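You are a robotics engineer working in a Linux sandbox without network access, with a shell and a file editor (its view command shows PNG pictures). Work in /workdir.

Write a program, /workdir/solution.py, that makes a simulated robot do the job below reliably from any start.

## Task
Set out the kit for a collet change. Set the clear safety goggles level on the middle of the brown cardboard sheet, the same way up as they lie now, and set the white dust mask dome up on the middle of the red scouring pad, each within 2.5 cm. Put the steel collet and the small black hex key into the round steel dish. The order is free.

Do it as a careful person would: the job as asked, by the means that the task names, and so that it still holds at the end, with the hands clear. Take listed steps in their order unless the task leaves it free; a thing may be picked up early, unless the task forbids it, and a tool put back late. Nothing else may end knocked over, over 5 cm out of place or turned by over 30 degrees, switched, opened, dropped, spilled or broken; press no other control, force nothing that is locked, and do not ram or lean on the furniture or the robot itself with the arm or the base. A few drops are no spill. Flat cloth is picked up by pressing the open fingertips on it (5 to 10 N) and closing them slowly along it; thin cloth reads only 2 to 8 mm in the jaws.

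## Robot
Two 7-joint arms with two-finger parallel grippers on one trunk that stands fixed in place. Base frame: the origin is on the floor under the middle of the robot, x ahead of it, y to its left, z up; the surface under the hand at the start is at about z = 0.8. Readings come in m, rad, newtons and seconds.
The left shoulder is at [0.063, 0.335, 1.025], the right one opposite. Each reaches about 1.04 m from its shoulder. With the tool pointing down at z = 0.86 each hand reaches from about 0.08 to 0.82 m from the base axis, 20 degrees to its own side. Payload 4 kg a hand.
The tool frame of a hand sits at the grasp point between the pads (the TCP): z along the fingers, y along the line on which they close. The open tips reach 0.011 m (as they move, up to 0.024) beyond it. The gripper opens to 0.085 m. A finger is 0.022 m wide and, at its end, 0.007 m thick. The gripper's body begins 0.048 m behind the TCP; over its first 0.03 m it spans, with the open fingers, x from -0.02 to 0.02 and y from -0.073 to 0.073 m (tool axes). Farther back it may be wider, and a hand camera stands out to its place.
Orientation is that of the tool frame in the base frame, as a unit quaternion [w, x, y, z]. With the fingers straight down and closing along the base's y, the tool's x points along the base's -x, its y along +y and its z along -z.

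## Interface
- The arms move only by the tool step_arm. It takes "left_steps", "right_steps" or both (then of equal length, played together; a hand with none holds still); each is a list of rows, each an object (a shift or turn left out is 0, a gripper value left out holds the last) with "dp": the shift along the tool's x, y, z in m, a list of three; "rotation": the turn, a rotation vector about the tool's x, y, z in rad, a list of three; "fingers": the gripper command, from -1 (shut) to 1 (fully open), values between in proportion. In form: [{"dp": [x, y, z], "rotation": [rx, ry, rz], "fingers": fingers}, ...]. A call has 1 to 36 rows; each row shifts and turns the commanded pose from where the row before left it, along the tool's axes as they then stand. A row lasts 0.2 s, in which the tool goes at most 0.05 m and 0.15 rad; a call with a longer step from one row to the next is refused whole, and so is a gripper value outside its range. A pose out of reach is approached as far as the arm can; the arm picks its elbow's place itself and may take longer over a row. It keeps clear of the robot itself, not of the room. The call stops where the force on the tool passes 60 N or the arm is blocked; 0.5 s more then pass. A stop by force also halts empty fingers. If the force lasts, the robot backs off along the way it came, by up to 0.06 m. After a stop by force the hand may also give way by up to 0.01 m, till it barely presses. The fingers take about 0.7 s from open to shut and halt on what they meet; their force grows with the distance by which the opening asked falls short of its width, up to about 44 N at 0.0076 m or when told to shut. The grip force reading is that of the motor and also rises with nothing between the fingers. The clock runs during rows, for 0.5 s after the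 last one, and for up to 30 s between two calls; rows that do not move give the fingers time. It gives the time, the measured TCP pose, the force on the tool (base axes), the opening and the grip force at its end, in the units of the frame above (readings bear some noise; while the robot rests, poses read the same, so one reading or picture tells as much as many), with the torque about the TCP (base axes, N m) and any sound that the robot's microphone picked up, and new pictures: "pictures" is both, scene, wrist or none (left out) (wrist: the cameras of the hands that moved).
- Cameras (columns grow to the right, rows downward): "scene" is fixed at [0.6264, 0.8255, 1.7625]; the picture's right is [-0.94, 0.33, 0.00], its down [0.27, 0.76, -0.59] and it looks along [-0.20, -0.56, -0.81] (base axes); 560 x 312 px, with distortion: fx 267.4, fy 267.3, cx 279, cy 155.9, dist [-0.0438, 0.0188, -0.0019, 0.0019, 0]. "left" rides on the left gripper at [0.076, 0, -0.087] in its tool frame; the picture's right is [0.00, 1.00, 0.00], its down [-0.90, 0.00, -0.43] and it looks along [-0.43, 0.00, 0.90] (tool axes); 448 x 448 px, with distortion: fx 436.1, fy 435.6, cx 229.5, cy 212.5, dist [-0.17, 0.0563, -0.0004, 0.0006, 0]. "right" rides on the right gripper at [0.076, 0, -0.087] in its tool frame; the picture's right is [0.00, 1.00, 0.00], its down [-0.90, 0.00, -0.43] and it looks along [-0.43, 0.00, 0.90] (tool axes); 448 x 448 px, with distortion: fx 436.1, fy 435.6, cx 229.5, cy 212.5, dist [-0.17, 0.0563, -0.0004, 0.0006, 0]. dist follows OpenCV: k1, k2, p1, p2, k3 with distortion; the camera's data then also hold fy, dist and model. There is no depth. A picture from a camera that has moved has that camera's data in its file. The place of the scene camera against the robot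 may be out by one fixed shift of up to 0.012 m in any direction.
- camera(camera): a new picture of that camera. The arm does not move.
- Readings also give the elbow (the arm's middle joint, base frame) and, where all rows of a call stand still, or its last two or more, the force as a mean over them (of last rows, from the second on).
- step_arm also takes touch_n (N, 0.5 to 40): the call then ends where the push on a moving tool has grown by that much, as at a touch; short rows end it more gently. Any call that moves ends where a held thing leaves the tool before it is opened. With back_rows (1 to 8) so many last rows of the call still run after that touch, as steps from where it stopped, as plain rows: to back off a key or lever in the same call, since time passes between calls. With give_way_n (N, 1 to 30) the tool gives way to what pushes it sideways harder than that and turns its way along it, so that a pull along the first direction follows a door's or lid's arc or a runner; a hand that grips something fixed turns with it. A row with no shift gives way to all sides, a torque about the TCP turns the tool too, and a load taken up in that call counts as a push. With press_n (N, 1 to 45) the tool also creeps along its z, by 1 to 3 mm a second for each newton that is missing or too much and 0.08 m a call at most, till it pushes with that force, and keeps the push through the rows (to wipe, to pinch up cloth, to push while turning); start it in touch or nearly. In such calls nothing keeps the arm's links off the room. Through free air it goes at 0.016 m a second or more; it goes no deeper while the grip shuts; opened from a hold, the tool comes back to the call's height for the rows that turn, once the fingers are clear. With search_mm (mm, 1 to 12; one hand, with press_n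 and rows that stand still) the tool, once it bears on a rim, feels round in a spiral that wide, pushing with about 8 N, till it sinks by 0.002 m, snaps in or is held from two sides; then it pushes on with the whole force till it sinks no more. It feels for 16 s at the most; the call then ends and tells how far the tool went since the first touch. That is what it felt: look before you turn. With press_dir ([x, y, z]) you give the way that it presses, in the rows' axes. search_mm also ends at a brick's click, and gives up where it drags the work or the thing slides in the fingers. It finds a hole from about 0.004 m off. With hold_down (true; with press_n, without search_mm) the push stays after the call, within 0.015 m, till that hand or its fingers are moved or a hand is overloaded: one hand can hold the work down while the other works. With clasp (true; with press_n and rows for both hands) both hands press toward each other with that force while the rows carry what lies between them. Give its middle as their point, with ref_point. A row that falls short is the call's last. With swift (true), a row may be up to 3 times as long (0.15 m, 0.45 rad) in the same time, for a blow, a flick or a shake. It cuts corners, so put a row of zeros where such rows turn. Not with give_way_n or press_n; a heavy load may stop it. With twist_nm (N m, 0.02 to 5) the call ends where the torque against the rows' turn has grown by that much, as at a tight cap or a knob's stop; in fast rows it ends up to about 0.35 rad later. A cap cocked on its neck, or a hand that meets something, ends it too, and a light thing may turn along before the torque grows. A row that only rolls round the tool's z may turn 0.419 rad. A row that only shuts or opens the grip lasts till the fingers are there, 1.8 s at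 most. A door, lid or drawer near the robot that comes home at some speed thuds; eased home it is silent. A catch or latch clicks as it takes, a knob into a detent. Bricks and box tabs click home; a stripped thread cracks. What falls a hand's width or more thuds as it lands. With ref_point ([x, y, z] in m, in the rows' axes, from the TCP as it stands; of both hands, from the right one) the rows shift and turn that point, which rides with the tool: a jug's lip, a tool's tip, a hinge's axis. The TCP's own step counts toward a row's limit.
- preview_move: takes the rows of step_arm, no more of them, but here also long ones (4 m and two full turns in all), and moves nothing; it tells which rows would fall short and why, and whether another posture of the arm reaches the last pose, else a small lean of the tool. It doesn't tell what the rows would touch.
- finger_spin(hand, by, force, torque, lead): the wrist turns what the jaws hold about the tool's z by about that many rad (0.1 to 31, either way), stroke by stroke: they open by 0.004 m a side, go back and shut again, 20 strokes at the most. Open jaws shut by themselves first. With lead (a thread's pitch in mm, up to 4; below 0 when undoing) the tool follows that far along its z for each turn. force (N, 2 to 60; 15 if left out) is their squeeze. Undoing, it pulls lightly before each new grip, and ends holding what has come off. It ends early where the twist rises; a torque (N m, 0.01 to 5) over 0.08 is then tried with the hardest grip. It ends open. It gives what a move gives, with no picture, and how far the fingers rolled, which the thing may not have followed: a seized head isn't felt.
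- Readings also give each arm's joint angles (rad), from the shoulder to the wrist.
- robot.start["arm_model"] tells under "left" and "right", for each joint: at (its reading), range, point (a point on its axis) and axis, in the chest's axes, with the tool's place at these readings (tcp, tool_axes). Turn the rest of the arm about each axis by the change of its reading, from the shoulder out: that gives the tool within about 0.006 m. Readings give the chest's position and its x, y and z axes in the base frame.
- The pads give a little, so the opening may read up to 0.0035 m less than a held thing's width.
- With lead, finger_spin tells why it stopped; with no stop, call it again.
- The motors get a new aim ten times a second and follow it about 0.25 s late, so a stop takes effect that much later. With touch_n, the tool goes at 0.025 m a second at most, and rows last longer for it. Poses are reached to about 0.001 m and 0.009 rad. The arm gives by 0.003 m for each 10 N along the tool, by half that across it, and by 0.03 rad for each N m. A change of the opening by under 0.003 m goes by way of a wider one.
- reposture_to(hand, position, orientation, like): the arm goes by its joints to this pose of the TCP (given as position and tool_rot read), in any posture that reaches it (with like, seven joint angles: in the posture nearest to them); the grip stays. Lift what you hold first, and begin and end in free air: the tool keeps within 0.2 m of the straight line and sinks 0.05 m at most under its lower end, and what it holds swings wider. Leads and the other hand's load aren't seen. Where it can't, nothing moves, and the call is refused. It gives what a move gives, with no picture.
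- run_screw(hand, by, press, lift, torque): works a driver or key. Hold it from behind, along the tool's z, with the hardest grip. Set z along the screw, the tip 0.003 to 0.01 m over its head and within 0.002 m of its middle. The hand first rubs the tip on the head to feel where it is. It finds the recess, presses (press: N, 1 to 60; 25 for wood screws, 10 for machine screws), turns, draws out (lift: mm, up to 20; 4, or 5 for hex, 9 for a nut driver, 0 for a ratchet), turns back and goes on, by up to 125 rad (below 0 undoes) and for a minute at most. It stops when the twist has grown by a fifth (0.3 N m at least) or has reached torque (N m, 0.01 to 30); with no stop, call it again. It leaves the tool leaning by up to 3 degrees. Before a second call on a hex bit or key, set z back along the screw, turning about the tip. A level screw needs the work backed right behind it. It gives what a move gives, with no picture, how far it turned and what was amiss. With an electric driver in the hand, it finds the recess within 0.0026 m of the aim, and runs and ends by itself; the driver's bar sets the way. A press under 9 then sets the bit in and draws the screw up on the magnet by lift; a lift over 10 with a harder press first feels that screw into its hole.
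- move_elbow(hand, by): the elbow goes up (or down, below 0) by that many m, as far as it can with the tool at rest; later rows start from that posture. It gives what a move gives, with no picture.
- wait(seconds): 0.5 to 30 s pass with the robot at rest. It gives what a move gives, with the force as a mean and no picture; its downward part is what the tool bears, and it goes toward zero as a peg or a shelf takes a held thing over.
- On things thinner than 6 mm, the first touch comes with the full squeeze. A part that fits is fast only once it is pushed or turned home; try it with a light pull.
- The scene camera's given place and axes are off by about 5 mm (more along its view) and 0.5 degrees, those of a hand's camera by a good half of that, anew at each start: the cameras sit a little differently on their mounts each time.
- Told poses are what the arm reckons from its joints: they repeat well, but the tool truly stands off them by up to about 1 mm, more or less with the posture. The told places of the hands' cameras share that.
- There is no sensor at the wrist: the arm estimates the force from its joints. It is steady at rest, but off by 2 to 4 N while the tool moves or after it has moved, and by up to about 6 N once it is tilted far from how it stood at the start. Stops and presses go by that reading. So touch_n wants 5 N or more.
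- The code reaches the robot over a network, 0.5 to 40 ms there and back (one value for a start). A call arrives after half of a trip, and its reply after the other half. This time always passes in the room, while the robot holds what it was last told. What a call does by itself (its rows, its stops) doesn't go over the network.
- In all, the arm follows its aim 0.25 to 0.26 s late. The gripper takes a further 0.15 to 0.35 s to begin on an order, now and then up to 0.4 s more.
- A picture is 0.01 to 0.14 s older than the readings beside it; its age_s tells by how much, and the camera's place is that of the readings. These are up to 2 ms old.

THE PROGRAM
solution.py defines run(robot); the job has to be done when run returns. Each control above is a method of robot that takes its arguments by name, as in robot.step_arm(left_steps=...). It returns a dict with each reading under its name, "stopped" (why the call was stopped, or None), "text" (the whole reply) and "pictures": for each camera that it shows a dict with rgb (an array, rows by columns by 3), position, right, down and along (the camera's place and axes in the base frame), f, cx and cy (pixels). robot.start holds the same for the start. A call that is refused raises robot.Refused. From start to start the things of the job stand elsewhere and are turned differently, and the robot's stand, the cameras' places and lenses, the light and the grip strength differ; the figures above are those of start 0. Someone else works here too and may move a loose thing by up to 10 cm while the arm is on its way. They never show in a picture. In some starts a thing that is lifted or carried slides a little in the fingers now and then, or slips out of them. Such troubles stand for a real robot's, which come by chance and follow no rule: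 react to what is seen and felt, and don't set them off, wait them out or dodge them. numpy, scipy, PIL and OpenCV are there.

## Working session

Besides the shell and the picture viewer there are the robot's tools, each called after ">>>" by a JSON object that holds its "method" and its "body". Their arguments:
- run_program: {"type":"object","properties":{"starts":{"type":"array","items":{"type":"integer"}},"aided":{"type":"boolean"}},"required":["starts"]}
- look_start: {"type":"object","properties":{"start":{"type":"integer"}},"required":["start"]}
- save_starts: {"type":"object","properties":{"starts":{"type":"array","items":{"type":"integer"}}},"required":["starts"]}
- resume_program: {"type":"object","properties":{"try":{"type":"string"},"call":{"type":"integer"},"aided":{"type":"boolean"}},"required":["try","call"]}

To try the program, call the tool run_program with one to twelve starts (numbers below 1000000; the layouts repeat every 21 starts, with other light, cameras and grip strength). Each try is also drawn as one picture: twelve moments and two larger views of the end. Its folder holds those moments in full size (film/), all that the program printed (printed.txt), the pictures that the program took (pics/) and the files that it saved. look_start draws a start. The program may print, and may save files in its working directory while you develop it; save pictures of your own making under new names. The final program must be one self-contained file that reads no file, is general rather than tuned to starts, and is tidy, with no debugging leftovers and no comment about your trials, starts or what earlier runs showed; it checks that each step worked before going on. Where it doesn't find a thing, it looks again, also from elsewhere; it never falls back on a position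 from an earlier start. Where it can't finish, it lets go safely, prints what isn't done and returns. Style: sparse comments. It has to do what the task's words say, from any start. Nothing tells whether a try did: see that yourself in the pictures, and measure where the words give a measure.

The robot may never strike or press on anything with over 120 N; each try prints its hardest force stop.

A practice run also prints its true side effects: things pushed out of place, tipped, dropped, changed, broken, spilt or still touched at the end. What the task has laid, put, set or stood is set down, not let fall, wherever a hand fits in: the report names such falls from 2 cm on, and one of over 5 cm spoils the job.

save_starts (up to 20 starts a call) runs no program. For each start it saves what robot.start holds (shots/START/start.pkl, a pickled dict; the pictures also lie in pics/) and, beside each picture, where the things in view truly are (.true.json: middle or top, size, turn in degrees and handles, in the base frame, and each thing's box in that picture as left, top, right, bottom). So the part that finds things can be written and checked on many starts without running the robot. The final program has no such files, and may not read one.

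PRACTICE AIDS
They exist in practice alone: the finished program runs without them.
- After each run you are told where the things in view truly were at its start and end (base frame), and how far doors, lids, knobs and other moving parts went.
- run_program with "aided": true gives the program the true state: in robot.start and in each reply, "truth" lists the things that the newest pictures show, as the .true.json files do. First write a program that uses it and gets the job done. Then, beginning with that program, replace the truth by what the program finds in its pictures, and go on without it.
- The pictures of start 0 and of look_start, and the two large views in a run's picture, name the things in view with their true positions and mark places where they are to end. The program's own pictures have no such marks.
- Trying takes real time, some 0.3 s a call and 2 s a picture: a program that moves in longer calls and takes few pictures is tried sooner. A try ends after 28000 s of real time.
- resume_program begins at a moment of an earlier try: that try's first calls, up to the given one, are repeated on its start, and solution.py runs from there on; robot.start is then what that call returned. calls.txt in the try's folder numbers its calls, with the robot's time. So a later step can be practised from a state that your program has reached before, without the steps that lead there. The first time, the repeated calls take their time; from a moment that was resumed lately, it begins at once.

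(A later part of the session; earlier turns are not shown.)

```bash
cd /workdir/dev; wc -l *.py; cat p0_head.py; cat build.sh harness.py lg.sh
```

```text
    44 base.py
  1101 clean.py
    25 fitstrap.py
    37 geo.py
    63 harness.py
    10 list.py
    16 m1.py
    29 m2.py
    26 m3.py
    35 m4.py
    15 mont.py
    19 off.py
   138 p0_head.py
   376 p1_vision.py
   164 p2_motion.py
   423 p3_job.py
    13 show.py
    24 t1.py
    18 t2.py
    17 t3.py
    16 t4.py
    28 t5.py
     8 tv.py
    25 x1.py
  2670 total
"""Set out the kit for a collet change: goggles on the cardboard, mask on the pad, key and collet in the dish."""
from collections import namedtuple
from copy import copy
from functools import lru_cache
from itertools import product

import cv2
import numpy as np
from scipy.interpolate import CubicSpline
from scipy.spatial.transform import Rotation

BENCH = 0.8
OPEN = 0.085
UP = np.array([0.0, 0.0, 1.0])

# A hand's poses use axes with x ahead and z up while the fingers point down; TOOL maps them to the tool's axes.
TOOL = np.diag([-1.0, 1.0, -1.0])
EYE = np.array([-0.076, 0.0, 0.087])
SIDESTEP = np.array([0.0, 0.06, 0.0])
POSTURE = [-0.9, 0.45, -1.4, 1.45, 0.45, 1.7, 2.55]

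SLABS = {"pad": (0.15, 0.10, 0.009), "sheet": (0.25, 0.23, 0.005), "brush": (0.095, 0.036, 0.034)}
DISH_FLOOR, DISH_RIM = (0.0395, 0.004), (0.0502, 0.041)
KEY_TIP, KEY_BEND, KEY_HOOK = np.array([[0.05, 0, 0], [-0.05, 0, 0], [-0.05, -0.026, 0]])
COLLET_PROFILE = [(0.012, -0.021), (0.0143, -0.005), (0.0165, 0.012), (0.0135, 0.021)]
MASK_PROFILE = [(0.06, 0.0), (0.054, 0.025), (0.046, 0.043), (0.017, 0.063)]


# ---------------------------------------------------------------- geometry

def heading(degrees):
    angle = np.radians(degrees)
    return np.stack([np.cos(angle), np.sin(angle), np.zeros_like(angle)], -1)


def bearing(vector):
    return np.degrees(np.arctan2(vector[1], vector[0]))


def wrap(degrees):
    return (degrees + 180) % 360 - 180


def above(place, height):
    return np.array([place[0], place[1], BENCH + height])


def apart(a, b):
    return np.hypot(a[0] - b[0], a[1] - b[1])


def lattice(*axes):
    return np.stack(np.meshgrid(*axes, indexing="ij"), -1).reshape(-1, len(axes))


def block(x, y, z, step=0.012):
    return lattice(*(np.linspace(a, b, 2 + int((b - a) / step)) for a, b in (x, y, z)))


def revolve(profile, count=20):
    return np.vstack([radius * heading(np.arange(count) * 360 / count) + z * UP for radius, z in profile])


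class Pose:
    """A place with a turn about the vertical, a lean that raises its x axis and a roll about that axis, in degrees."""

    def __init__(self, at, yaw=0.0, lean=0.0, roll=0.0):
        self.at = np.array(at, float)
        self.yaw, self.lean, self.roll = self.angles = np.array([yaw, lean, roll], float)
        self.axes = Rotation.from_euler("ZYX", [yaw, -lean, roll], degrees=True).as_matrix()

    @classmethod
    def of(cls, at, axes):
        yaw, pitch, roll = Rotation.from_matrix(axes).as_euler("ZYX", degrees=True)
        return cls(at, yaw, -pitch, roll)

    def world(self, points):
        return self.at + np.asarray(points) @ self.axes.T

    def local(self, points):
        return (points - self.at) @ self.axes

    def inverse(self):
        return Pose.of(-self.at @ self.axes, self.axes.T)

    def __matmul__(self, other):
        return Pose.of(self.world(other.at), self.axes @ other.axes)

    def moved(self, shift):
        return Pose(self.at + shift, *self.angles)

    def slid(self, shift):
        return Pose(self.world(shift), *self.angles)

    def with_yaw(self, yaw):
        return Pose(self.at, yaw, self.lean, self.roll)

    def steps_to(self, goal, step, degrees):
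        shift, swing = goal.at - self.at, goal.angles - self.angles
        count = int(max(np.linalg.norm(shift) / step, np.abs(swing).sum() / degrees)) + 1
        return [Pose(self.at + t * shift, *(self.angles + t * swing)) for t in np.arange(1, count + 1) / count]


def tip_reach(opening):
    return np.interp(opening, [0, 0.025, 0.045, 0.065, OPEN], [0.0243, 0.0238, 0.0218, 0.018, 0.011])


def finger_parts(opening):
    inner, tip = opening / 2, -tip_reach(opening)
    parts = [block((-0.011, 0.011), (inner, inner + 0.007), (tip, tip + 0.038)),
             block((-0.008, 0.008), (inner + 0.007, inner + 0.0135), (tip + 0.006, tip + 0.043), 0.009),
             block((-0.018, 0.018), (inner, inner + 0.03), (tip + 0.044, tip + 0.07), 0.02),
             block((-0.02, 0.02), (0, 0.066 + opening / 12), (0.048, 0.09), 0.025)]
    return parts + [part * [1, -1, 1] for part in parts]


@lru_cache
def hand_points(opening):
    wrist = revolve([(0.043, z) for z in np.arange(0.09, 0.24, 0.025)], 12)
    connector = block((0.04, 0.057), (-0.02, 0.02), (0.074, 0.12), 0.025)
    camera = block((-0.1, -0.064), (-0.016, 0.016), (0.076, 0.112), 0.02)
    sensor_bar = block((-0.079, -0.03), (-0.05, 0.05), (0.125, 0.16), 0.04)
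    return np.vstack(finger_parts(opening) + [wrist, connector, camera, sensor_bar])


def strap_points(degrees):
    """The goggles' strap, which droops towards its back; x points there from the visor."""
    radius = CubicSpline(range(-96, 97, 24), [72.6, 84.9, 85.6, 81, 78.4, 81, 85.6, 84.9, 72.6])(degrees)
    height = CubicSpline(range(-96, 97, 48), [39, 19, 9, 19, 39])(degrees)
    return (radius[:, None] * heading(degrees) + height[:, None] * UP) / 1000


SHAPES = {"key": np.vstack([np.linspace(KEY_TIP, KEY_BEND, 26), np.linspace(KEY_BEND, KEY_HOOK, 7)]),
          "collet": revolve(COLLET_PROFILE, 12),
          "mask": revolve(MASK_PROFILE),
          "goggles": revolve([(0.085, 0.0), (0.085, 0.038), (0.085, 0.076), (0.04, 0.0)])}


#!/bin/bash
cd /workdir/dev; cat p0_head.py p1_vision.py p2_motion.py p3_job.py > clean.py; cat clean.py "$@" > ../solution.py; python3 -c "import clean" && python3 -m py_compile ../solution.py && wc -l clean.py


# ================= practice harness
import pickle as _pk, time as _tm, traceback as _tb, inspect as _in
_N={'mask':'dust mask','key':'four millimetre hex key','collet':'steel collet','goggles':'safety goggles','dish':'weighing dish','pad':'scouring pad','sheet':'cardboard sheet','brush':'nail brush','console':'green start button'}
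_LOG=[]; _T={}; _S=[]; _print=print
def _log(*a): _LOG.append(' '.join(str(x) for x in a))
def print(*a): _log('!!',*a); _print(f'[{_P.n}]',*[str(x)[:150] for x in a])
def _where(): return '>'.join(f.function for f in _in.stack(0)[::-1] if not f.function.startswith(('_','<')) and f.function not in('run','f','main','send','move'))[-48:]
class _P:
    n=0
    def __init__(s,r): s.r=r; s.start=r.start; s.Refused=r.Refused; s.last=r.start; s.note(r.start)
    def note(s,o):
        for t in o.get('truth') or []:
            old=_T.get(t['name']); _T[t['name']]=t
            if old and 'size' in t and t['name'] in _N.values() and (np.linalg.norm(np.subtract(old['centre'],t['centre']))>0.0025 or abs(old['tilt']-t['tilt'])>3):
                _log('      TRUE',t['name'],old['centre'],'->',t['centre'],'yaw',t['yaw'],'tilt',t['tilt'],t['foot_top_z'])
    def __getattr__(s,name):
        def f(**k):
            o=getattr(s.r,name)(**k); _P.n+=1
            if name=='preview_move':
                if 'short' in o['text']: _log(_P.n,'preview',o['text'][:120])
            elif name=='camera': s.pic=o['pictures'][k['camera']]; _log(_P.n,'pic#%d'%len(_S),_where())
            else:
                s.last=o; h=k.get('hand') or ('left' if 'left_steps' in k else 'right'); w,*v=o[h+'_tool_rot']
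                p=Pose.of(o[h+'_position'],Rotation.from_quat([*v,w]).as_matrix()@TOOL)
                _log(_P.n,'t%.0f'%o['clock'],h[0],_where(),len(k.get(h+'_steps',[])),p.at.round(4),p.angles.round(0),'w',o[h+'_grip_width'],o[h+'_grasp_force'],'F',o[h+'_ft_force'],'q3,7',o[h+'_joint angles'][2],o[h+'_joint angles'][6],(o['stopped'] or '')[:130],[l for l in o['text'].split('\n') if 'sound' in l or 'heard' in l] or '')
            s.note(o); return o
        return f
_look=Hand.look
def _l(s):
    v=_look(s); _S.append(dict(pic=s.robot.pic,side=s.side,pose=(s.pose.at,*s.pose.angles),opening=s.opening,load=s.load,shift=s.shift,cast=s.cast,truth=dict(_T),where=_where(),call=_P.n)); return v
Hand.look=_l
def _err(name,pose):
    t=_T.get(_N[name])
    if not t or pose is None: return ''
    c=np.array(t['centre']); p=pose.at
    if name=='key': p=pose.world((-0.001,-0.0118,0))
    if name=='mask': c=c-0.0035*heading(t['yaw']+90)
    dy={'key':0,'goggles':90}.get(name)
    return 'ERR %s %s'%(((p-c)[:3 if name=='key' else 2]*1000).round(1),'' if dy is None else round(wrap(pose.yaw-t['yaw']-dy),1))
def _wrapf(fn,name):
    g=globals()[fn]
    def _f(*a,**k):
        r=g(*a,**k); n=name or a[2]
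        q=a[1]@r[1] if 'held' in fn else r[1]
        _log('   ',fn,n,'%.2f'%r[0],r[1] and (r[1].at.round(3),r[1].angles.round(0)),_err(n,q),(a[2].at.round(3),a[2].angles.round(0)) if 'held' in fn else ''); return r
    globals()[fn]=_f
for _fn in [k for k in globals() if k.startswith(('find_','follow_')) and k!='find_hook']: _wrapf(_fn,None if _fn=='find_slab' else _fn.split('_')[-1])
for _k in FINDERS: FINDERS[_k]=globals()['find_'+_k]
_ch=Job.choose
def _c(s,hand,options,*a):
    r=_ch(hand,options,*a); _log('    choose',a[0][-22:],'cost %.2f'%[o[0] for o in options if o[1] is r[0]][0],r[0][-1].at.round(3),r[0][-1].angles.round(0)); return r
Job.choose=_c
_run=run
def run(robot):
    t=_tm.process_time(); p=_P(robot)
    try:
        if '_before' in globals(): _before(p)
        _run(p)
    except Exception: _log(_tb.format_exc()); _print(_tb.format_exc()[-900:])
    _print('cpu %.0f pics %d'%(_tm.process_time()-t,len(_S)))
    open('log.txt','w').write('\n'.join(_LOG).replace('array','')+'\n'); _pk.dump(_S,open('shots.pkl','wb'))
#!/bin/bash
# lg.sh run.start from to
f=$(printf "/workdir/runs/%03d_start%s/log.txt" ${1%.*} ${1#*.})
awk -v a=$2 -v b=$3 '/^[0-9]/{n=$1} n>=a && n<=b' $f | sed -E 's/ +/ /g; s/\[ /[/g; s/ \]/]/g; s/\(\(//; s/\)\)//; s/\), \(//; s/\. / /g; s/\.\]/]/g; s/, / /g; s/stopped in row//; s/the force on the tool changed.*/TOUCH/' | cut -c1-${4:-170}
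```

```bash
cd /workdir/dev; cat p1_vision.py
```

```text
# ---------------------------------------------------------------- vision

# Round edges: radius, height, brighter side (1 inside, -1 outside, 0 either), weight.
DISH_EDGES = [(DISH_FLOOR[0], 0.003, 1, 0.6), (*DISH_RIM, 0, 0.4)]
COLLET_EDGES = [(0.0135, 0.042, 1, 0.4), (0.0028, 0.042, -1, 0.4), (0.0163, 0.034, 0, 0.2)]
VALVE_EDGES = [(0.016, 0.062, 0, 1.0)]


def log_colour(rgb):
    return np.log(cv2.GaussianBlur(np.float32(rgb), (0, 0), 0.8) + 6)


def colour_cast(pictures):
    colour = np.vstack([log_colour(picture["rgb"])[::4, ::4].reshape(-1, 3) for picture in pictures])
    tint = colour - colour.mean(1, keepdims=True)
    return np.median(tint, 0)


class View:
    def __init__(self, picture, shift=(0, 0, 0), cast=(0, 0, 0)):
        self.eye = np.asarray(picture["position"], float) + shift
        self.axes = np.array([picture["right"], picture["down"], picture["along"]], float)
        self.focal = np.float32([picture["f"], picture.get("fy", picture["f"])])
        self.centre = np.float32([picture["cx"], picture["cy"]])
        self.scale = self.focal[0] * 0.94 / (self.eye[2] - BENCH)
        self.distortion = np.float32(picture.get("dist", np.zeros(5)))
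        colour = log_colour(picture["rgb"]) - np.float32(cast)
        self.light = colour.mean(2)
        self.red = colour[..., 0] - colour[..., 1]
        self.blue = colour[..., 2] - colour[..., 1]
        self.free = np.pad(np.ones_like(self.light[8:-8, 8:-8]), 8)

    def pixels(self, points):
        local = np.float32((points - self.eye) @ self.axes.T)
        x, y = (np.clip(local[..., i] / np.maximum(local[..., 2], 1e-3), -2, 2) for i in (0, 1))
        k1, k2, p1, p2, k3 = self.distortion
        r = x * x + y * y
        gain = 1 + r * (k1 + r * (k2 + r * k3))
        bent = [x * gain + 2 * p1 * x * y + p2 * (r + 2 * x * x), y * gain + 2 * p2 * x * y + p1 * (r + 2 * y * y)]
        return np.stack(bent, -1) * self.focal + self.centre

    def seen_from(self, pose):
        view = copy(self)
        view.eye, view.axes = pose.local(self.eye), self.axes @ pose.axes
        return view

    def hide(self, points, margin=6):
        hull = cv2.convexHull(self.pixels(points).astype(np.int32))
        cv2.fillConvexPoly(self.free, hull, 0)
        cv2.polylines(self.free, [hull], True, 0, 2 * margin)

    def sample(self, image, points):
        """The image's values at a 2-D array of points, and whether each point is in sight."""
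        values, seen = [], []
        for start in range(0, len(points), 20000):
            where = self.pixels(points[start:start + 20000])
            values.append(cv2.remap(np.float32(image), where, None, cv2.INTER_LINEAR, borderMode=cv2.BORDER_REPLICATE))
            seen.append(cv2.remap(self.free, where, None, cv2.INTER_NEAREST))
        return np.vstack(values), np.vstack(seen)

    def coloured(self, name):
        red, blue = self.red, self.blue
        return {"red": (red > 0.5) & (blue > -0.4),
                "brown": (red > 0.06) & (red < 0.4) & (blue < -0.09) & (blue > -0.5) & (red - blue > 0.22),
                "green": (red < -0.45) & (blue < -0.25),
                "blue": (blue - red > 0.33) & (blue > 0.18)}[name]


class Patch:
    """A level grid over an area of the bench, which is given by its lowest and highest corner."""

    def __init__(self, area, step):
        x, y = (np.arange(a, max(b, a + 0.01), step) for a, b in zip(*area))
        self.step = step
        self.grid = lattice(x, y, [BENCH]).reshape(len(x), len(y), 3)

    def at(self, height):
        return self.grid + height * UP

    def colour(self, views, name, height):
        """How much of each cell has the colour, and whether any view shows the cell."""
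        samples = np.array([view.sample(view.coloured(name), self.at(height)) for view in views])
        seen = samples[:, 1].sum(0)
        return samples.prod(1).sum(0) / np.maximum(seen, 1), seen > 0

    def offsets(self, reach):
        ticks = np.arange(-int(reach / self.step) - 1, int(reach / self.step) + 2) * self.step
        return lattice(ticks, ticks, [0]).reshape(len(ticks), len(ticks), 3)

    def peak(self, score):
        i, j = np.unravel_index(np.argmax(score[1:-1, 1:-1]), np.subtract(score.shape, 2))
        place = self.grid[i + 1, j + 1].copy()
        for axis, (a, b, c) in enumerate((score[i:i + 3, j + 1], score[i + 1, j:j + 3])):
            place[axis] += self.step * np.clip((c - a) / (2 * (2 * b - a - c) + 1e-9), -0.5, 0.5)
        return float(score[i + 1, j + 1]), place


def around(place, reach):
    return place[:2] - reach, place[:2] + reach


def correlate(image, kernel):
    return cv2.filter2D(np.float32(image), -1, np.float32(kernel), borderType=cv2.BORDER_CONSTANT)


def best(results):
    return max(results, key=lambda result: result[0], default=(0.0, None))


def widened(area, margin):
    return area[0] - margin, area[1] + margin


def placed(trials, points):
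    """The points of a thing for many trial poses, each a row of x, y, z, yaw, lean and roll."""
    axes = Rotation.from_euler("ZYX", trials[:, 3:] * [1, -1, 1], degrees=True).as_matrix()
    return trials[:, None, :3] + np.asarray(points) @ axes.transpose(0, 2, 1)


def turned(spots, step, lean=0):
    yaws = np.arange(0, 360, step)
    return np.c_[np.repeat(spots, len(yaws), 0), np.tile(lattice(yaws, [lean], [0]), (len(spots), 1))]


def evolve(score, trials, spread):
    """The best pose and its score, by varying the best trials less and less."""
    if not len(trials):
        return 0.0, None
    random = np.random.default_rng(0)
    for scale in (1, 1, 0.7, 0.5, 0.35, 0.25, 0.15, 0.1):
        fittest = trials[np.argsort(score(trials))[-100:]]
        varied = np.repeat(fittest, 2000 // len(fittest), 0)
        trials = np.vstack([fittest, varied + scale * np.array(spread) * random.normal(size=varied.shape)])
    scores = score(trials)
    winner = trials[np.argmax(scores)]
    return float(scores.max()), Pose(winner[:3], *winner[3:])


def evidence(views, images, points, least_seen=0.75):
    """The mean of the views' images over each row of points; rows that are largely out of sight count for less."""
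    samples = np.array([view.sample(image, points) for view, image in zip(views, images)])
    return samples.prod(1).sum((0, 2)) / np.maximum(samples[:, 1].sum((0, 2)), least_seen * points.shape[1])


def mounting_error(picture, pose, light):
    """The hand camera's shift on its mount, from where the open fingers show in its pictures."""
    view = View(picture)
    points, outward = [], []
    for side, t in product((-1, 1), np.linspace(0.15, 0.85, 6)):
        inner = 0.04265
        points += [[-0.011, side * (inner + 0.006 * t), -0.011], [-0.011 + 0.022 * t, side * inner, -0.011],
                   [0.011, side * (inner + 0.0018 * t), -0.011 + 0.033 * t]]
        outward += [[-0.5, 0, -0.7], [0, -side, 0], [0, -side, 0]]
    shift = np.zeros(3)
    for reach, gap in ((0.012, 0.0007), (0.003, 0.0003)):
        shifts = shift + lattice(*[np.linspace(-reach, reach, 25)] * 3)
        outside, inside = (view.sample(light, pose.world(points + s * np.array(outward) - shifts[:, None]))[0]
                           for s in (gap, -gap))
        shift = shifts[np.argmax(np.tanh((outside - inside) / 0.5).mean(1))]
    return shift + [0.0018, 0, 0]


def edge_score(view, patch, edges, level=0.0):
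    total = 0
    for radius, height, brighter, weight in edges:
        light, seen = view.sample(view.light, patch.at(level + height))
        gx, gy = np.gradient(cv2.GaussianBlur(light, (0, 0), 0.7))
        scale = cv2.erode(seen, None) / np.sqrt(gx * gx + gy * gy + 0.015 ** 2)
        gx, gy = gx * scale, gy * scale
        x, y, _ = np.moveaxis(patch.offsets(radius + 0.002), -1, 0)
        ring = np.exp(-((np.hypot(x, y) - radius) / 0.0008) ** 2)
        ring, angle = ring / ring.sum(), np.arctan2(y, x)
        if brighter:
            gx, gy = -brighter * gx, -brighter * gy
        else:
            gx, gy, angle = gx * gx - gy * gy, 2 * gx * gy, 2 * angle
        agreement = correlate(gx, ring * np.cos(angle)) + correlate(gy, ring * np.sin(angle))
        total = total + weight * agreement / np.maximum(correlate(seen, ring), 0.8)
    return total


def find_console(views, area):
    """The place on the bench below the green button, which has the blue one 0.1 m to its right."""
    patch = Patch(area, 0.002)
    green, blue = (cv2.GaussianBlur(patch.colour(views, name, 0.05)[0], (0, 0), 3) for name in ("green", "blue"))
    score, place = patch.peak(np.sqrt(green * np.roll(blue, 50, 1)))
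    return score, Pose(place + [0.004, 0, 0])


def find_dish(views, area):
    patch = Patch(widened(area, 0.05), 0.001)
    score, place = best(patch.peak(edge_score(view, patch, DISH_EDGES)) for view in views)
    return score, Pose(place)


def find_mask(views, area, level=0.0):
    patch = Patch(widened(area, 0.04), 0.001)
    disc = np.linalg.norm(patch.offsets(0.042), axis=-1) < 0.042
    results = []
    for view in views:
        light, seen = view.sample(view.light, patch.at(level + 0.043))
        white = np.clip((light - np.percentile(view.light[view.free > 0], 35)) / 0.4, 0, 1) * seen
        dome = correlate(white, disc / disc.sum()) / np.maximum(correlate(seen, disc / disc.sum()), 0.8)
        results.append(patch.peak(edge_score(view, patch, VALVE_EDGES, level) * dome ** 2))
    score, place = best(results)
    return score, Pose(above(place, level))


def find_collet(views, area, level=0.0):
    patch = Patch(widened(area, 0.015), 0.001)
    score, place = best(patch.peak(edge_score(view, patch, COLLET_EDGES, level)) for view in views)
    return score, Pose(above(place, level + 0.021))


def find_lying_collet(views, area, level=0.0):
    """By strokes along its cone and round its ends and groove, which the edges in the picture have to follow."""
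    def skin(x, radius, turn):
        return [x, radius * np.sin(np.radians(turn)), radius * np.cos(np.radians(turn))]

    strokes = [skin(x, radius, turn) for turn in (-90, -35, 35, 90)
               for x, radius in np.linspace((-0.02, 0.012), (0.008, 0.016), 5)]
    strokes += [skin(x, radius, turn) for x, radius in ((-0.0215, 0.012), (0.011, 0.016), (0.015, 0.015), (0.021, 0.012))
                for turn in np.linspace(-70, 70, 5)]
    grains, spots = [], []
    grid = Patch(area, 0.004).at(level + 0.015)
    for view in views:
        down, right = np.gradient(view.light)
        grain = (right + 1j * down) ** 2
        parts = cv2.GaussianBlur(np.dstack([grain.real, grain.imag, np.abs(grain)]), (0, 0), 1)
        grains.append(parts / (parts[..., 2:] + 0.02 ** 2))
        busy, seen = view.sample(cv2.GaussianBlur(grains[-1][..., 2], (0, 0), 0.008 * view.scale), grid)
        spots.append(grid[busy * seen > 0.55])

    def score(trials):
        total = count = 0
        for view, grain in zip(views, grains):
            rays = view.eye - trials[:, :3]
            facing = np.degrees(np.arctan2((rays * heading(trials[:, 3] - 90)).sum(1), rays[:, 2]))
            points = placed(np.c_[trials[:, :5], facing], strokes).reshape(len(trials), -1, 5, 3)
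            angles = 2 * np.angle(np.diff(view.pixels(points) @ [1, 1j])).reshape(len(trials), -1)
            values, seen = view.sample(grain, (points[:, :, 1:] + points[:, :, :-1]).reshape(len(trials), -1, 3) / 2)
            total -= seen * (values[..., 0] * np.cos(angles) + values[..., 1] * np.sin(angles))
            count += seen.mean(1)
        lengthwise, crosswise = total.reshape(len(trials), 2, -1).mean(2).T.clip(0)
        return np.sqrt(lengthwise * crosswise) / np.maximum(count, 0.8)

    fit, axis = evolve(score, turned(np.unique(np.vstack(spots), axis=0), 20, 8), (0.002, 0.002, 0, 6, 0, 0))
    return fit, axis and axis @ Pose((0, 0, 0), 0, -90)


def find_slab(views, area, name, guest):
    """A coloured rectangle; what its guest, the mask or the goggles, covers doesn't count against it."""
    length, width, height = SLABS[name]
    reach = np.hypot(length, width) / 2 + 0.015
    patch = Patch(widened(area, reach), 0.003)
    share, seen = patch.colour(views, "red" if name == "pad" else "brown", height)
    bare = seen * (1 - share)
    if guest:
        bare *= np.linalg.norm(patch.grid[..., :2] - guest.at[:2], axis=-1) > 0.5 * length
    results = []
    for yaw in range(0, 180, 2):
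        beyond = (np.abs(Pose((0, 0, 0), yaw).local(patch.offsets(reach))) - [length / 2, width / 2, 1]).max(-1)
        inside = np.clip(0.5 - beyond / patch.step, 0, 1)
        border = (beyond < 0.012) * (1 - inside)
        score = correlate(share - bare, inside / inside.sum()) - correlate(share, border / border.sum())
        results.append((*patch.peak(cv2.GaussianBlur(score, (0, 0), 0.7)), yaw))
    score, place, yaw = best(results)
    mostly_covered = name == "pad" and guest and apart(guest.at, place) < 0.08
    return score + (0.44 if mostly_covered else 0), Pose(place, yaw)


def find_goggles(views, area, level=0.0):
    """By the blue strap and its ends."""
    blues = [np.float32(view.coloured("blue")) for view in views]
    wide = [cv2.dilate(blue, None, iterations=int(0.005 * view.scale)) for view, blue in zip(views, blues)]
    sharp = [np.sqrt(cv2.GaussianBlur(blue, (0, 0), 0.0015 * view.scale)) for view, blue in zip(views, blues)]
    strap, beyond = strap_points(np.linspace(-88, 88, 45)), strap_points(np.array([-96, -93, 93, 96]))
    grid = Patch(widened(area, 0.08), 0.004).at(level + 0.009)
    trials = turned(grid[np.any([np.prod(view.sample(blue, grid), 0) for view, blue in zip(views, wide)], 0)], 6)
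    if not len(trials):
        return 0.0, None
    trials[:, :3] = placed(trials, -strap_points(np.zeros(1)))[:, 0]
    trials = trials[np.argsort(evidence(views, wide, placed(trials, strap[::4]), 0.5))[-500:]]

    def score(trials):
        return evidence(views, sharp, placed(trials, strap), 0.5) - 0.1 * evidence(views, sharp, placed(trials, beyond))

    return evolve(score, trials, (0.002, 0.002, 0, 2, 0, 0))


def thin_dark(view, scale):
    disc = cv2.getStructuringElement(cv2.MORPH_ELLIPSE, (2 * int(0.005 * scale) + 3,) * 2)
    depth = cv2.morphologyEx(view.light, cv2.MORPH_BLACKHAT, disc) * (view.blue - view.red < 0.33)
    return cv2.GaussianBlur(np.clip((depth - 0.12) / 0.3, 0, 1), (0, 0), 0.001 * scale)


def shaft_score(views, darks, trials, half=0.048, beyond=(0.0535, 0.058, 0.066)):
    inside = evidence(views, darks, placed(trials, lattice(np.linspace(-half, half, 12), [0], [0])))
    clears = [1 - dark for dark in darks]
    ends = [evidence(views, clears, placed(trials, side * lattice(beyond, [0], [0]))) for side in (-1, 1)]
    return inside - 0.25 * (2 - sum(ends))


def find_hook(views, darks, shafts):
    """How clearly the short arm shows at the near end of one of the shafts, and the key's pose by it."""
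    trials = np.array([[*shaft.at, shaft.yaw, shaft.lean, roll] for shaft, roll in product(shafts, range(-90, 270, 3))])

    def along(distances, offsets=(0,)):
        return np.max([evidence(views, darks, placed(trials, KEY_BEND - lattice([x], distances, [0]))) for x in offsets], 0)

    crossing = np.minimum(*(along(distances, np.linspace(-0.006, 0.006, 5)) for distances in ([0.034, 0.039], [-0.009, -0.014])))
    scores = along([0.009, 0.013, 0.017, 0.021, 0.0245]) - 0.4 * along([0.029, 0.034]) - 0.8 * crossing
    scores -= 0.15 * np.abs(np.sin(np.radians(trials[:, 5])))
    winner = trials[np.argmax(scores)]
    return scores.max(), Pose(winner[:3], *winner[3:])


def find_key(views, area, level=0.0):
    """Flat or propped up; a short arm that doesn't show hangs over the bench's near edge."""
    darks = [thin_dark(view, view.scale) for view in views]
    grid = Patch(widened(area, 0.015), 0.002).at(level + 0.002)
    spots = grid[np.prod(views[0].sample(darks[0], grid), 0) > 0.6]
    if not len(spots):
        return 0.0, None
    flat = turned(spots[::1 + len(spots) // 1500], 3)
    flat = flat[np.abs(wrap(flat[:, 3])) <= 90]
    flat = flat[np.argsort(shaft_score(views[:1], darks, flat, 0.03, (0.068, 0.08)))[-600:]]

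    raised = np.repeat(flat, 30, 0)
    heights, slopes = np.random.default_rng(0).uniform((0, -0.8), (0.06, 0.8), (len(raised), 2)).T
    rays = views[0].eye - raised[:, :3]
    rays /= rays[:, 2:]
    x, y, z = (heading(raised[:, 3]) + slopes[:, None] * rays).T
    raised[:, :3] += heights[:, None] * rays
    raised[:, 3:5] = np.degrees([np.arctan2(y, x), np.arctan2(z, np.hypot(x, y))]).T

    def score(trials):
        lowest = trials[:, 2] - 0.05 * np.abs(np.sin(np.radians(trials[:, 4])))
        return shaft_score(views, darks, trials) - (np.abs(lowest - BENCH - 0.036) > 0.04)

    fits = evolve(score, flat, (0.002, 0.002, 0, 1.5, 0, 0)), evolve(score, raised, (0.002, 0.002, 0.003, 2, 4, 0))
    fit, shaft = fits[int(fits[1][0] > fits[0][0] + 0.06)]
    shafts = sorted([shaft, Pose(shaft.at, shaft.yaw + 180, -shaft.lean)], key=lambda pose: abs(wrap(pose.yaw)))
    hook, key = find_hook(views, darks, shafts)
    if hook < 0.45:
        return 0.85 * fit, Pose(shaft.at, shafts[0].yaw, shafts[0].lean, 90)
    return fit, key if shaft.lean else Pose(key.at, key.yaw, 0, 180 * (key.roll > 90))


def follow_key(view, key):
    darks = [thin_dark(view, view.focal[0] / np.linalg.norm(key.at - view.eye))]
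    offsets = np.linspace(-0.006, 0.006, 25)[:, None] * heading(key.yaw + 90)
    scores = evidence([view], darks, key.world(SHAPES["key"][1:24]) + offsets[:, None], 0.35)
    return scores.max(), key.moved(offsets[scores > scores.max() - 0.1].mean(0))


def find_held_key(view, hand, hold):
    """Where the key sits in the hand, by its short arm; it can slide and pivot between the pads."""
    views, darks = [view.seen_from(hand)], [thin_dark(view, view.focal[0] / 0.11)]
    marks = [(0.7, [(0, -0.01, 0), (0, -0.017, 0), (0, -0.0245, 0)]), (0.3, [(0.01, 0, 0), (0.02, 0, 0)]),
             (-0.5, [(0, -0.0275, 0), (0, -0.032, 0)]), (-0.5, [(0, 0.007, 0), (0, 0.012, 0)]),
             (-0.1, [(-0.0035, -0.017, 0), (0.0035, -0.017, 0)])]

    def depth(trials):
        return trials[:, 2] - trials[:, 0] * np.tan(np.radians(trials[:, 4])) * np.cos(np.radians(trials[:, 3]))

    before = np.array([[*hold.at, *hold.angles]])

    def score(trials):
        fit = sum(weight * evidence(views, darks, placed(trials, KEY_BEND + points)) for weight, points in marks)
        return fit - np.abs(trials - before) @ [1, 0, 0, 0.01, 0.002, 0.002] - 30 * np.abs(depth(trials) - depth(before))

    trials = before + lattice(np.arange(-0.016, 0.017, 0.002), [0], [0], [0], range(-20, 21, 5), range(-180, 180, 15))
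    return evolve(score, trials, (0.001, 0.001, 0.0005, 0.5, 3, 4))
```

```bash
cd /workdir/dev; cat p2_motion.py
```

```text
# ---------------------------------------------------------------- clearance

# Boxes from the place below the green button: console, buttons, switches, emergency stop, guard post, guard, machine.
FIXTURES = [((0.008, -0.292, -0.2), (0.1, 0.038, 0.197)),
            ((-0.008, -0.115, 0.035), (0.02, 0.015, 0.065)),
            ((-0.025, -0.265, 0.037), (0.02, -0.152, 0.068)),
            ((-0.031, -0.236, 0.114), (0.02, -0.194, 0.156)),
            ((-0.012, 0.23, -0.2), (0.04, 0.272, 0.155)),
            ((0.03, 0.12, -0.2), (0.3, 0.272, 0.155)),
            ((0.035, 0.27, -0.2), (0.3, 0.55, 0.1))]
DRUMS = {"collet": [(0.0145, -0.021, -0.003), (0.0165, -0.003, 0.021)],
         "mask": [(0.06, -0.01, 0.035), (0.046, 0, 0.056), (0.018, 0, 0.063)],
         "goggles": [(0.088, -0.01, 0.077)]}


def box_distance(points, low, high):
    beyond = np.maximum(low - points, points - high)
    return np.linalg.norm(np.maximum(beyond, 0), axis=-1) + np.minimum(beyond.max(-1), 0)


def segment_distance(points, a, b):
    span = np.subtract(b, a)
    t = np.clip((points - a) @ span / (span @ span), 0, 1)
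    return np.linalg.norm(points - a - t[..., None] * span, axis=-1)


def distance_to(name, pose, points):
    local = pose.local(points)
    section = np.stack([np.hypot(local[..., 0], local[..., 1]), local[..., 2]], -1)
    if name == "console":
        return np.min([box_distance(local, *box) for box in FIXTURES], 0)
    if name in SLABS:
        length, width, height = SLABS[name]
        return box_distance(local, (-length / 2, -width / 2, -0.1), (length / 2, width / 2, height))
    if name == "dish":
        return segment_distance(section, DISH_FLOOR, DISH_RIM) - 0.0015
    if name == "key":
        return np.minimum(*(segment_distance(local, KEY_BEND, end) for end in (KEY_TIP, KEY_HOOK))) - 0.0025
    return np.min([box_distance(section, (-1, bottom), (radius, top)) for radius, bottom, top in DRUMS[name]], 0)


def room(things, points, snug=()):
    """The clearance of point sets as a share of the wanted margin: 1 is ample, 0 touches."""
    share = np.ones(points.shape[:-2])
    flat = points.reshape(-1, 3)
    low, high = flat.min(0), flat.max(0)
    for name, pose in things.items():
        if name == "console" or box_distance(pose.at, low, high) < 0.19:
            margin = 0.022 if name == "console" else 0.005 if name in snug else 0.012
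            share = np.minimum(share, distance_to(name, pose, points).min(-1) / margin)
    return share


# ---------------------------------------------------------------- hands

class Setback(Exception):
    """A step didn't work; the job has to look again before it goes on."""


class Hand:
    def __init__(self, robot, side):
        self.robot, self.side = robot, side
        self.sign = 1 if side == "left" else -1
        self.shoulder = np.array([0.063, 0.335 * self.sign, 1.025])
        self.read(robot.start)
        self.load = np.empty((0, 3))
        self.pictures = [robot.start["pictures"][side]]
        self.shift, self.cast = np.zeros(3), np.zeros(3)

    def read(self, reply):
        w, *xyz = reply[f"{self.side}_tool_rot"]
        pose = Pose.of(reply[f"{self.side}_position"], Rotation.from_quat([*xyz, w]).as_matrix() @ TOOL)
        wrist = np.degrees(2.8 - reply[f"{self.side}_joint angles"][6])
        self.pose = pose.with_yaw(pose.yaw + self.sign * 360 * round((wrist - self.winding(pose)) / 360))
        self.opening = reply[f"{self.side}_grip_width"]
        self.squeeze = reply[f"{self.side}_grasp_force"]

    def winding(self, pose):
        """Degrees that the wrist is turned from its stop, which lies where the camera faces away from the shoulder."""
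        return self.sign * (pose.yaw - bearing(pose.at - self.shoulder))

    def unwound(self, pose):
        return pose.with_yaw(pose.yaw - self.sign * 360 * np.floor((self.winding(pose) + 28) / 360))

    def overhead(self, place, lean=0, swing=0):
        pose = Pose(place, 0, lean)
        return pose.with_yaw(self.sign * (max(0, -5 - self.winding(pose)) + swing))

    def strain(self, pose):
        winding = self.winding(pose)
        stretch = np.linalg.norm(pose.world((0, 0, 0.31)) - self.shoulder)
        return (max(0, 10 - winding, winding - 300) / 300 + abs(pose.yaw - self.pose.yaw) / 2500
                + 10 * max(0, stretch - 0.7) + max(0, abs(pose.lean) + abs(pose.roll) / 2 - 40) / 8)

    def body(self):
        return np.vstack([hand_points(round(self.opening, 3)), self.load])

    def rows(self, path):
        rows = []
        for a, b in zip([self.pose] + path, path):
            swing = Rotation.from_matrix(a.axes.T @ b.axes).as_rotvec()
            rows.append({"dp": (TOOL @ a.local(b.at)).tolist(), "rotation": (TOOL @ swing).tolist()})
        return rows

    def send(self, rows, **options):
        reply = self.robot.step_arm(**{f"{self.side}_steps": rows}, **options)
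        self.read(reply)
        return reply["stopped"]

    def path(self, goals, step, degrees):
        return [pose for a, b in zip([self.pose, *goals], goals) for pose in a.steps_to(b, step, degrees)]

    def reaches(self, *goals):
        rows = self.rows(self.path(goals, 0.15, 40))
        return "fall short" not in self.robot.preview_move(**{f"{self.side}_steps": rows})["text"]

    def move(self, *goals, step=0.045):
        rows = self.rows(self.path(goals, step, 8.3))
        for start in range(0, len(rows), 36):
            stopped = self.send(rows[start:start + 36])
            if stopped:
                raise Setback(f"the {self.side} hand {stopped}")
        if np.linalg.norm(self.pose.at - goals[-1].at) > 0.008 or np.abs(self.pose.angles - goals[-1].angles).max() > 4:
            raise Setback(f"the {self.side} hand fell short")

    def feel(self, goal):
        """Go slowly to the goal or to the first touch; gives the distance that was left."""
        self.send(self.rows(self.path([goal], 0.004, 3))[:36], touch_n=6)
        return np.linalg.norm(self.pose.at - goal.at)

    def go_home(self):
        """Rise, then take the elbow-out posture that the planning counts on."""
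        self.send(self.rows(self.path([self.pose.moved((1.15 - self.pose.at[2]) * UP)], 0.035, 8)))
        home = Pose((0.4, 0.33 * self.sign, 1.15))
        *xyz, w = Rotation.from_matrix(home.axes @ TOOL).as_quat().tolist()
        self.read(self.robot.reposture_to(hand=self.side, position=home.at.tolist(), orientation=[w, *xyz],
                                          like=POSTURE))

    def grip(self, opening):
        self.send([{"fingers": float(np.clip(2 * opening / OPEN - 1, -1, 1))}])

    def withdraw(self, opening):
        if opening > self.opening:
            self.grip(opening)
        self.move(self.pose.slid(0.055 * UP), step=0.012)
        self.grip(OPEN)

    def look_twice(self):
        first = self.look()
        self.move(self.pose.slid(SIDESTEP))
        return [first, self.look()]

    def look(self):
        picture = self.robot.camera(camera=self.side)["pictures"][self.side]
        if len(self.pictures) < 5 and self.opening > OPEN - 0.0005:
            self.pictures.append(picture)
            self.cast = colour_cast(self.pictures)
            self.shift = mounting_error(picture, self.pose, np.mean([View(p).light for p in self.pictures], 0))
        view = View(picture, self.pose.axes @ self.shift, self.cast)
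        for part in finger_parts(self.opening):
            view.hide(self.pose.world(part))
        return view
```

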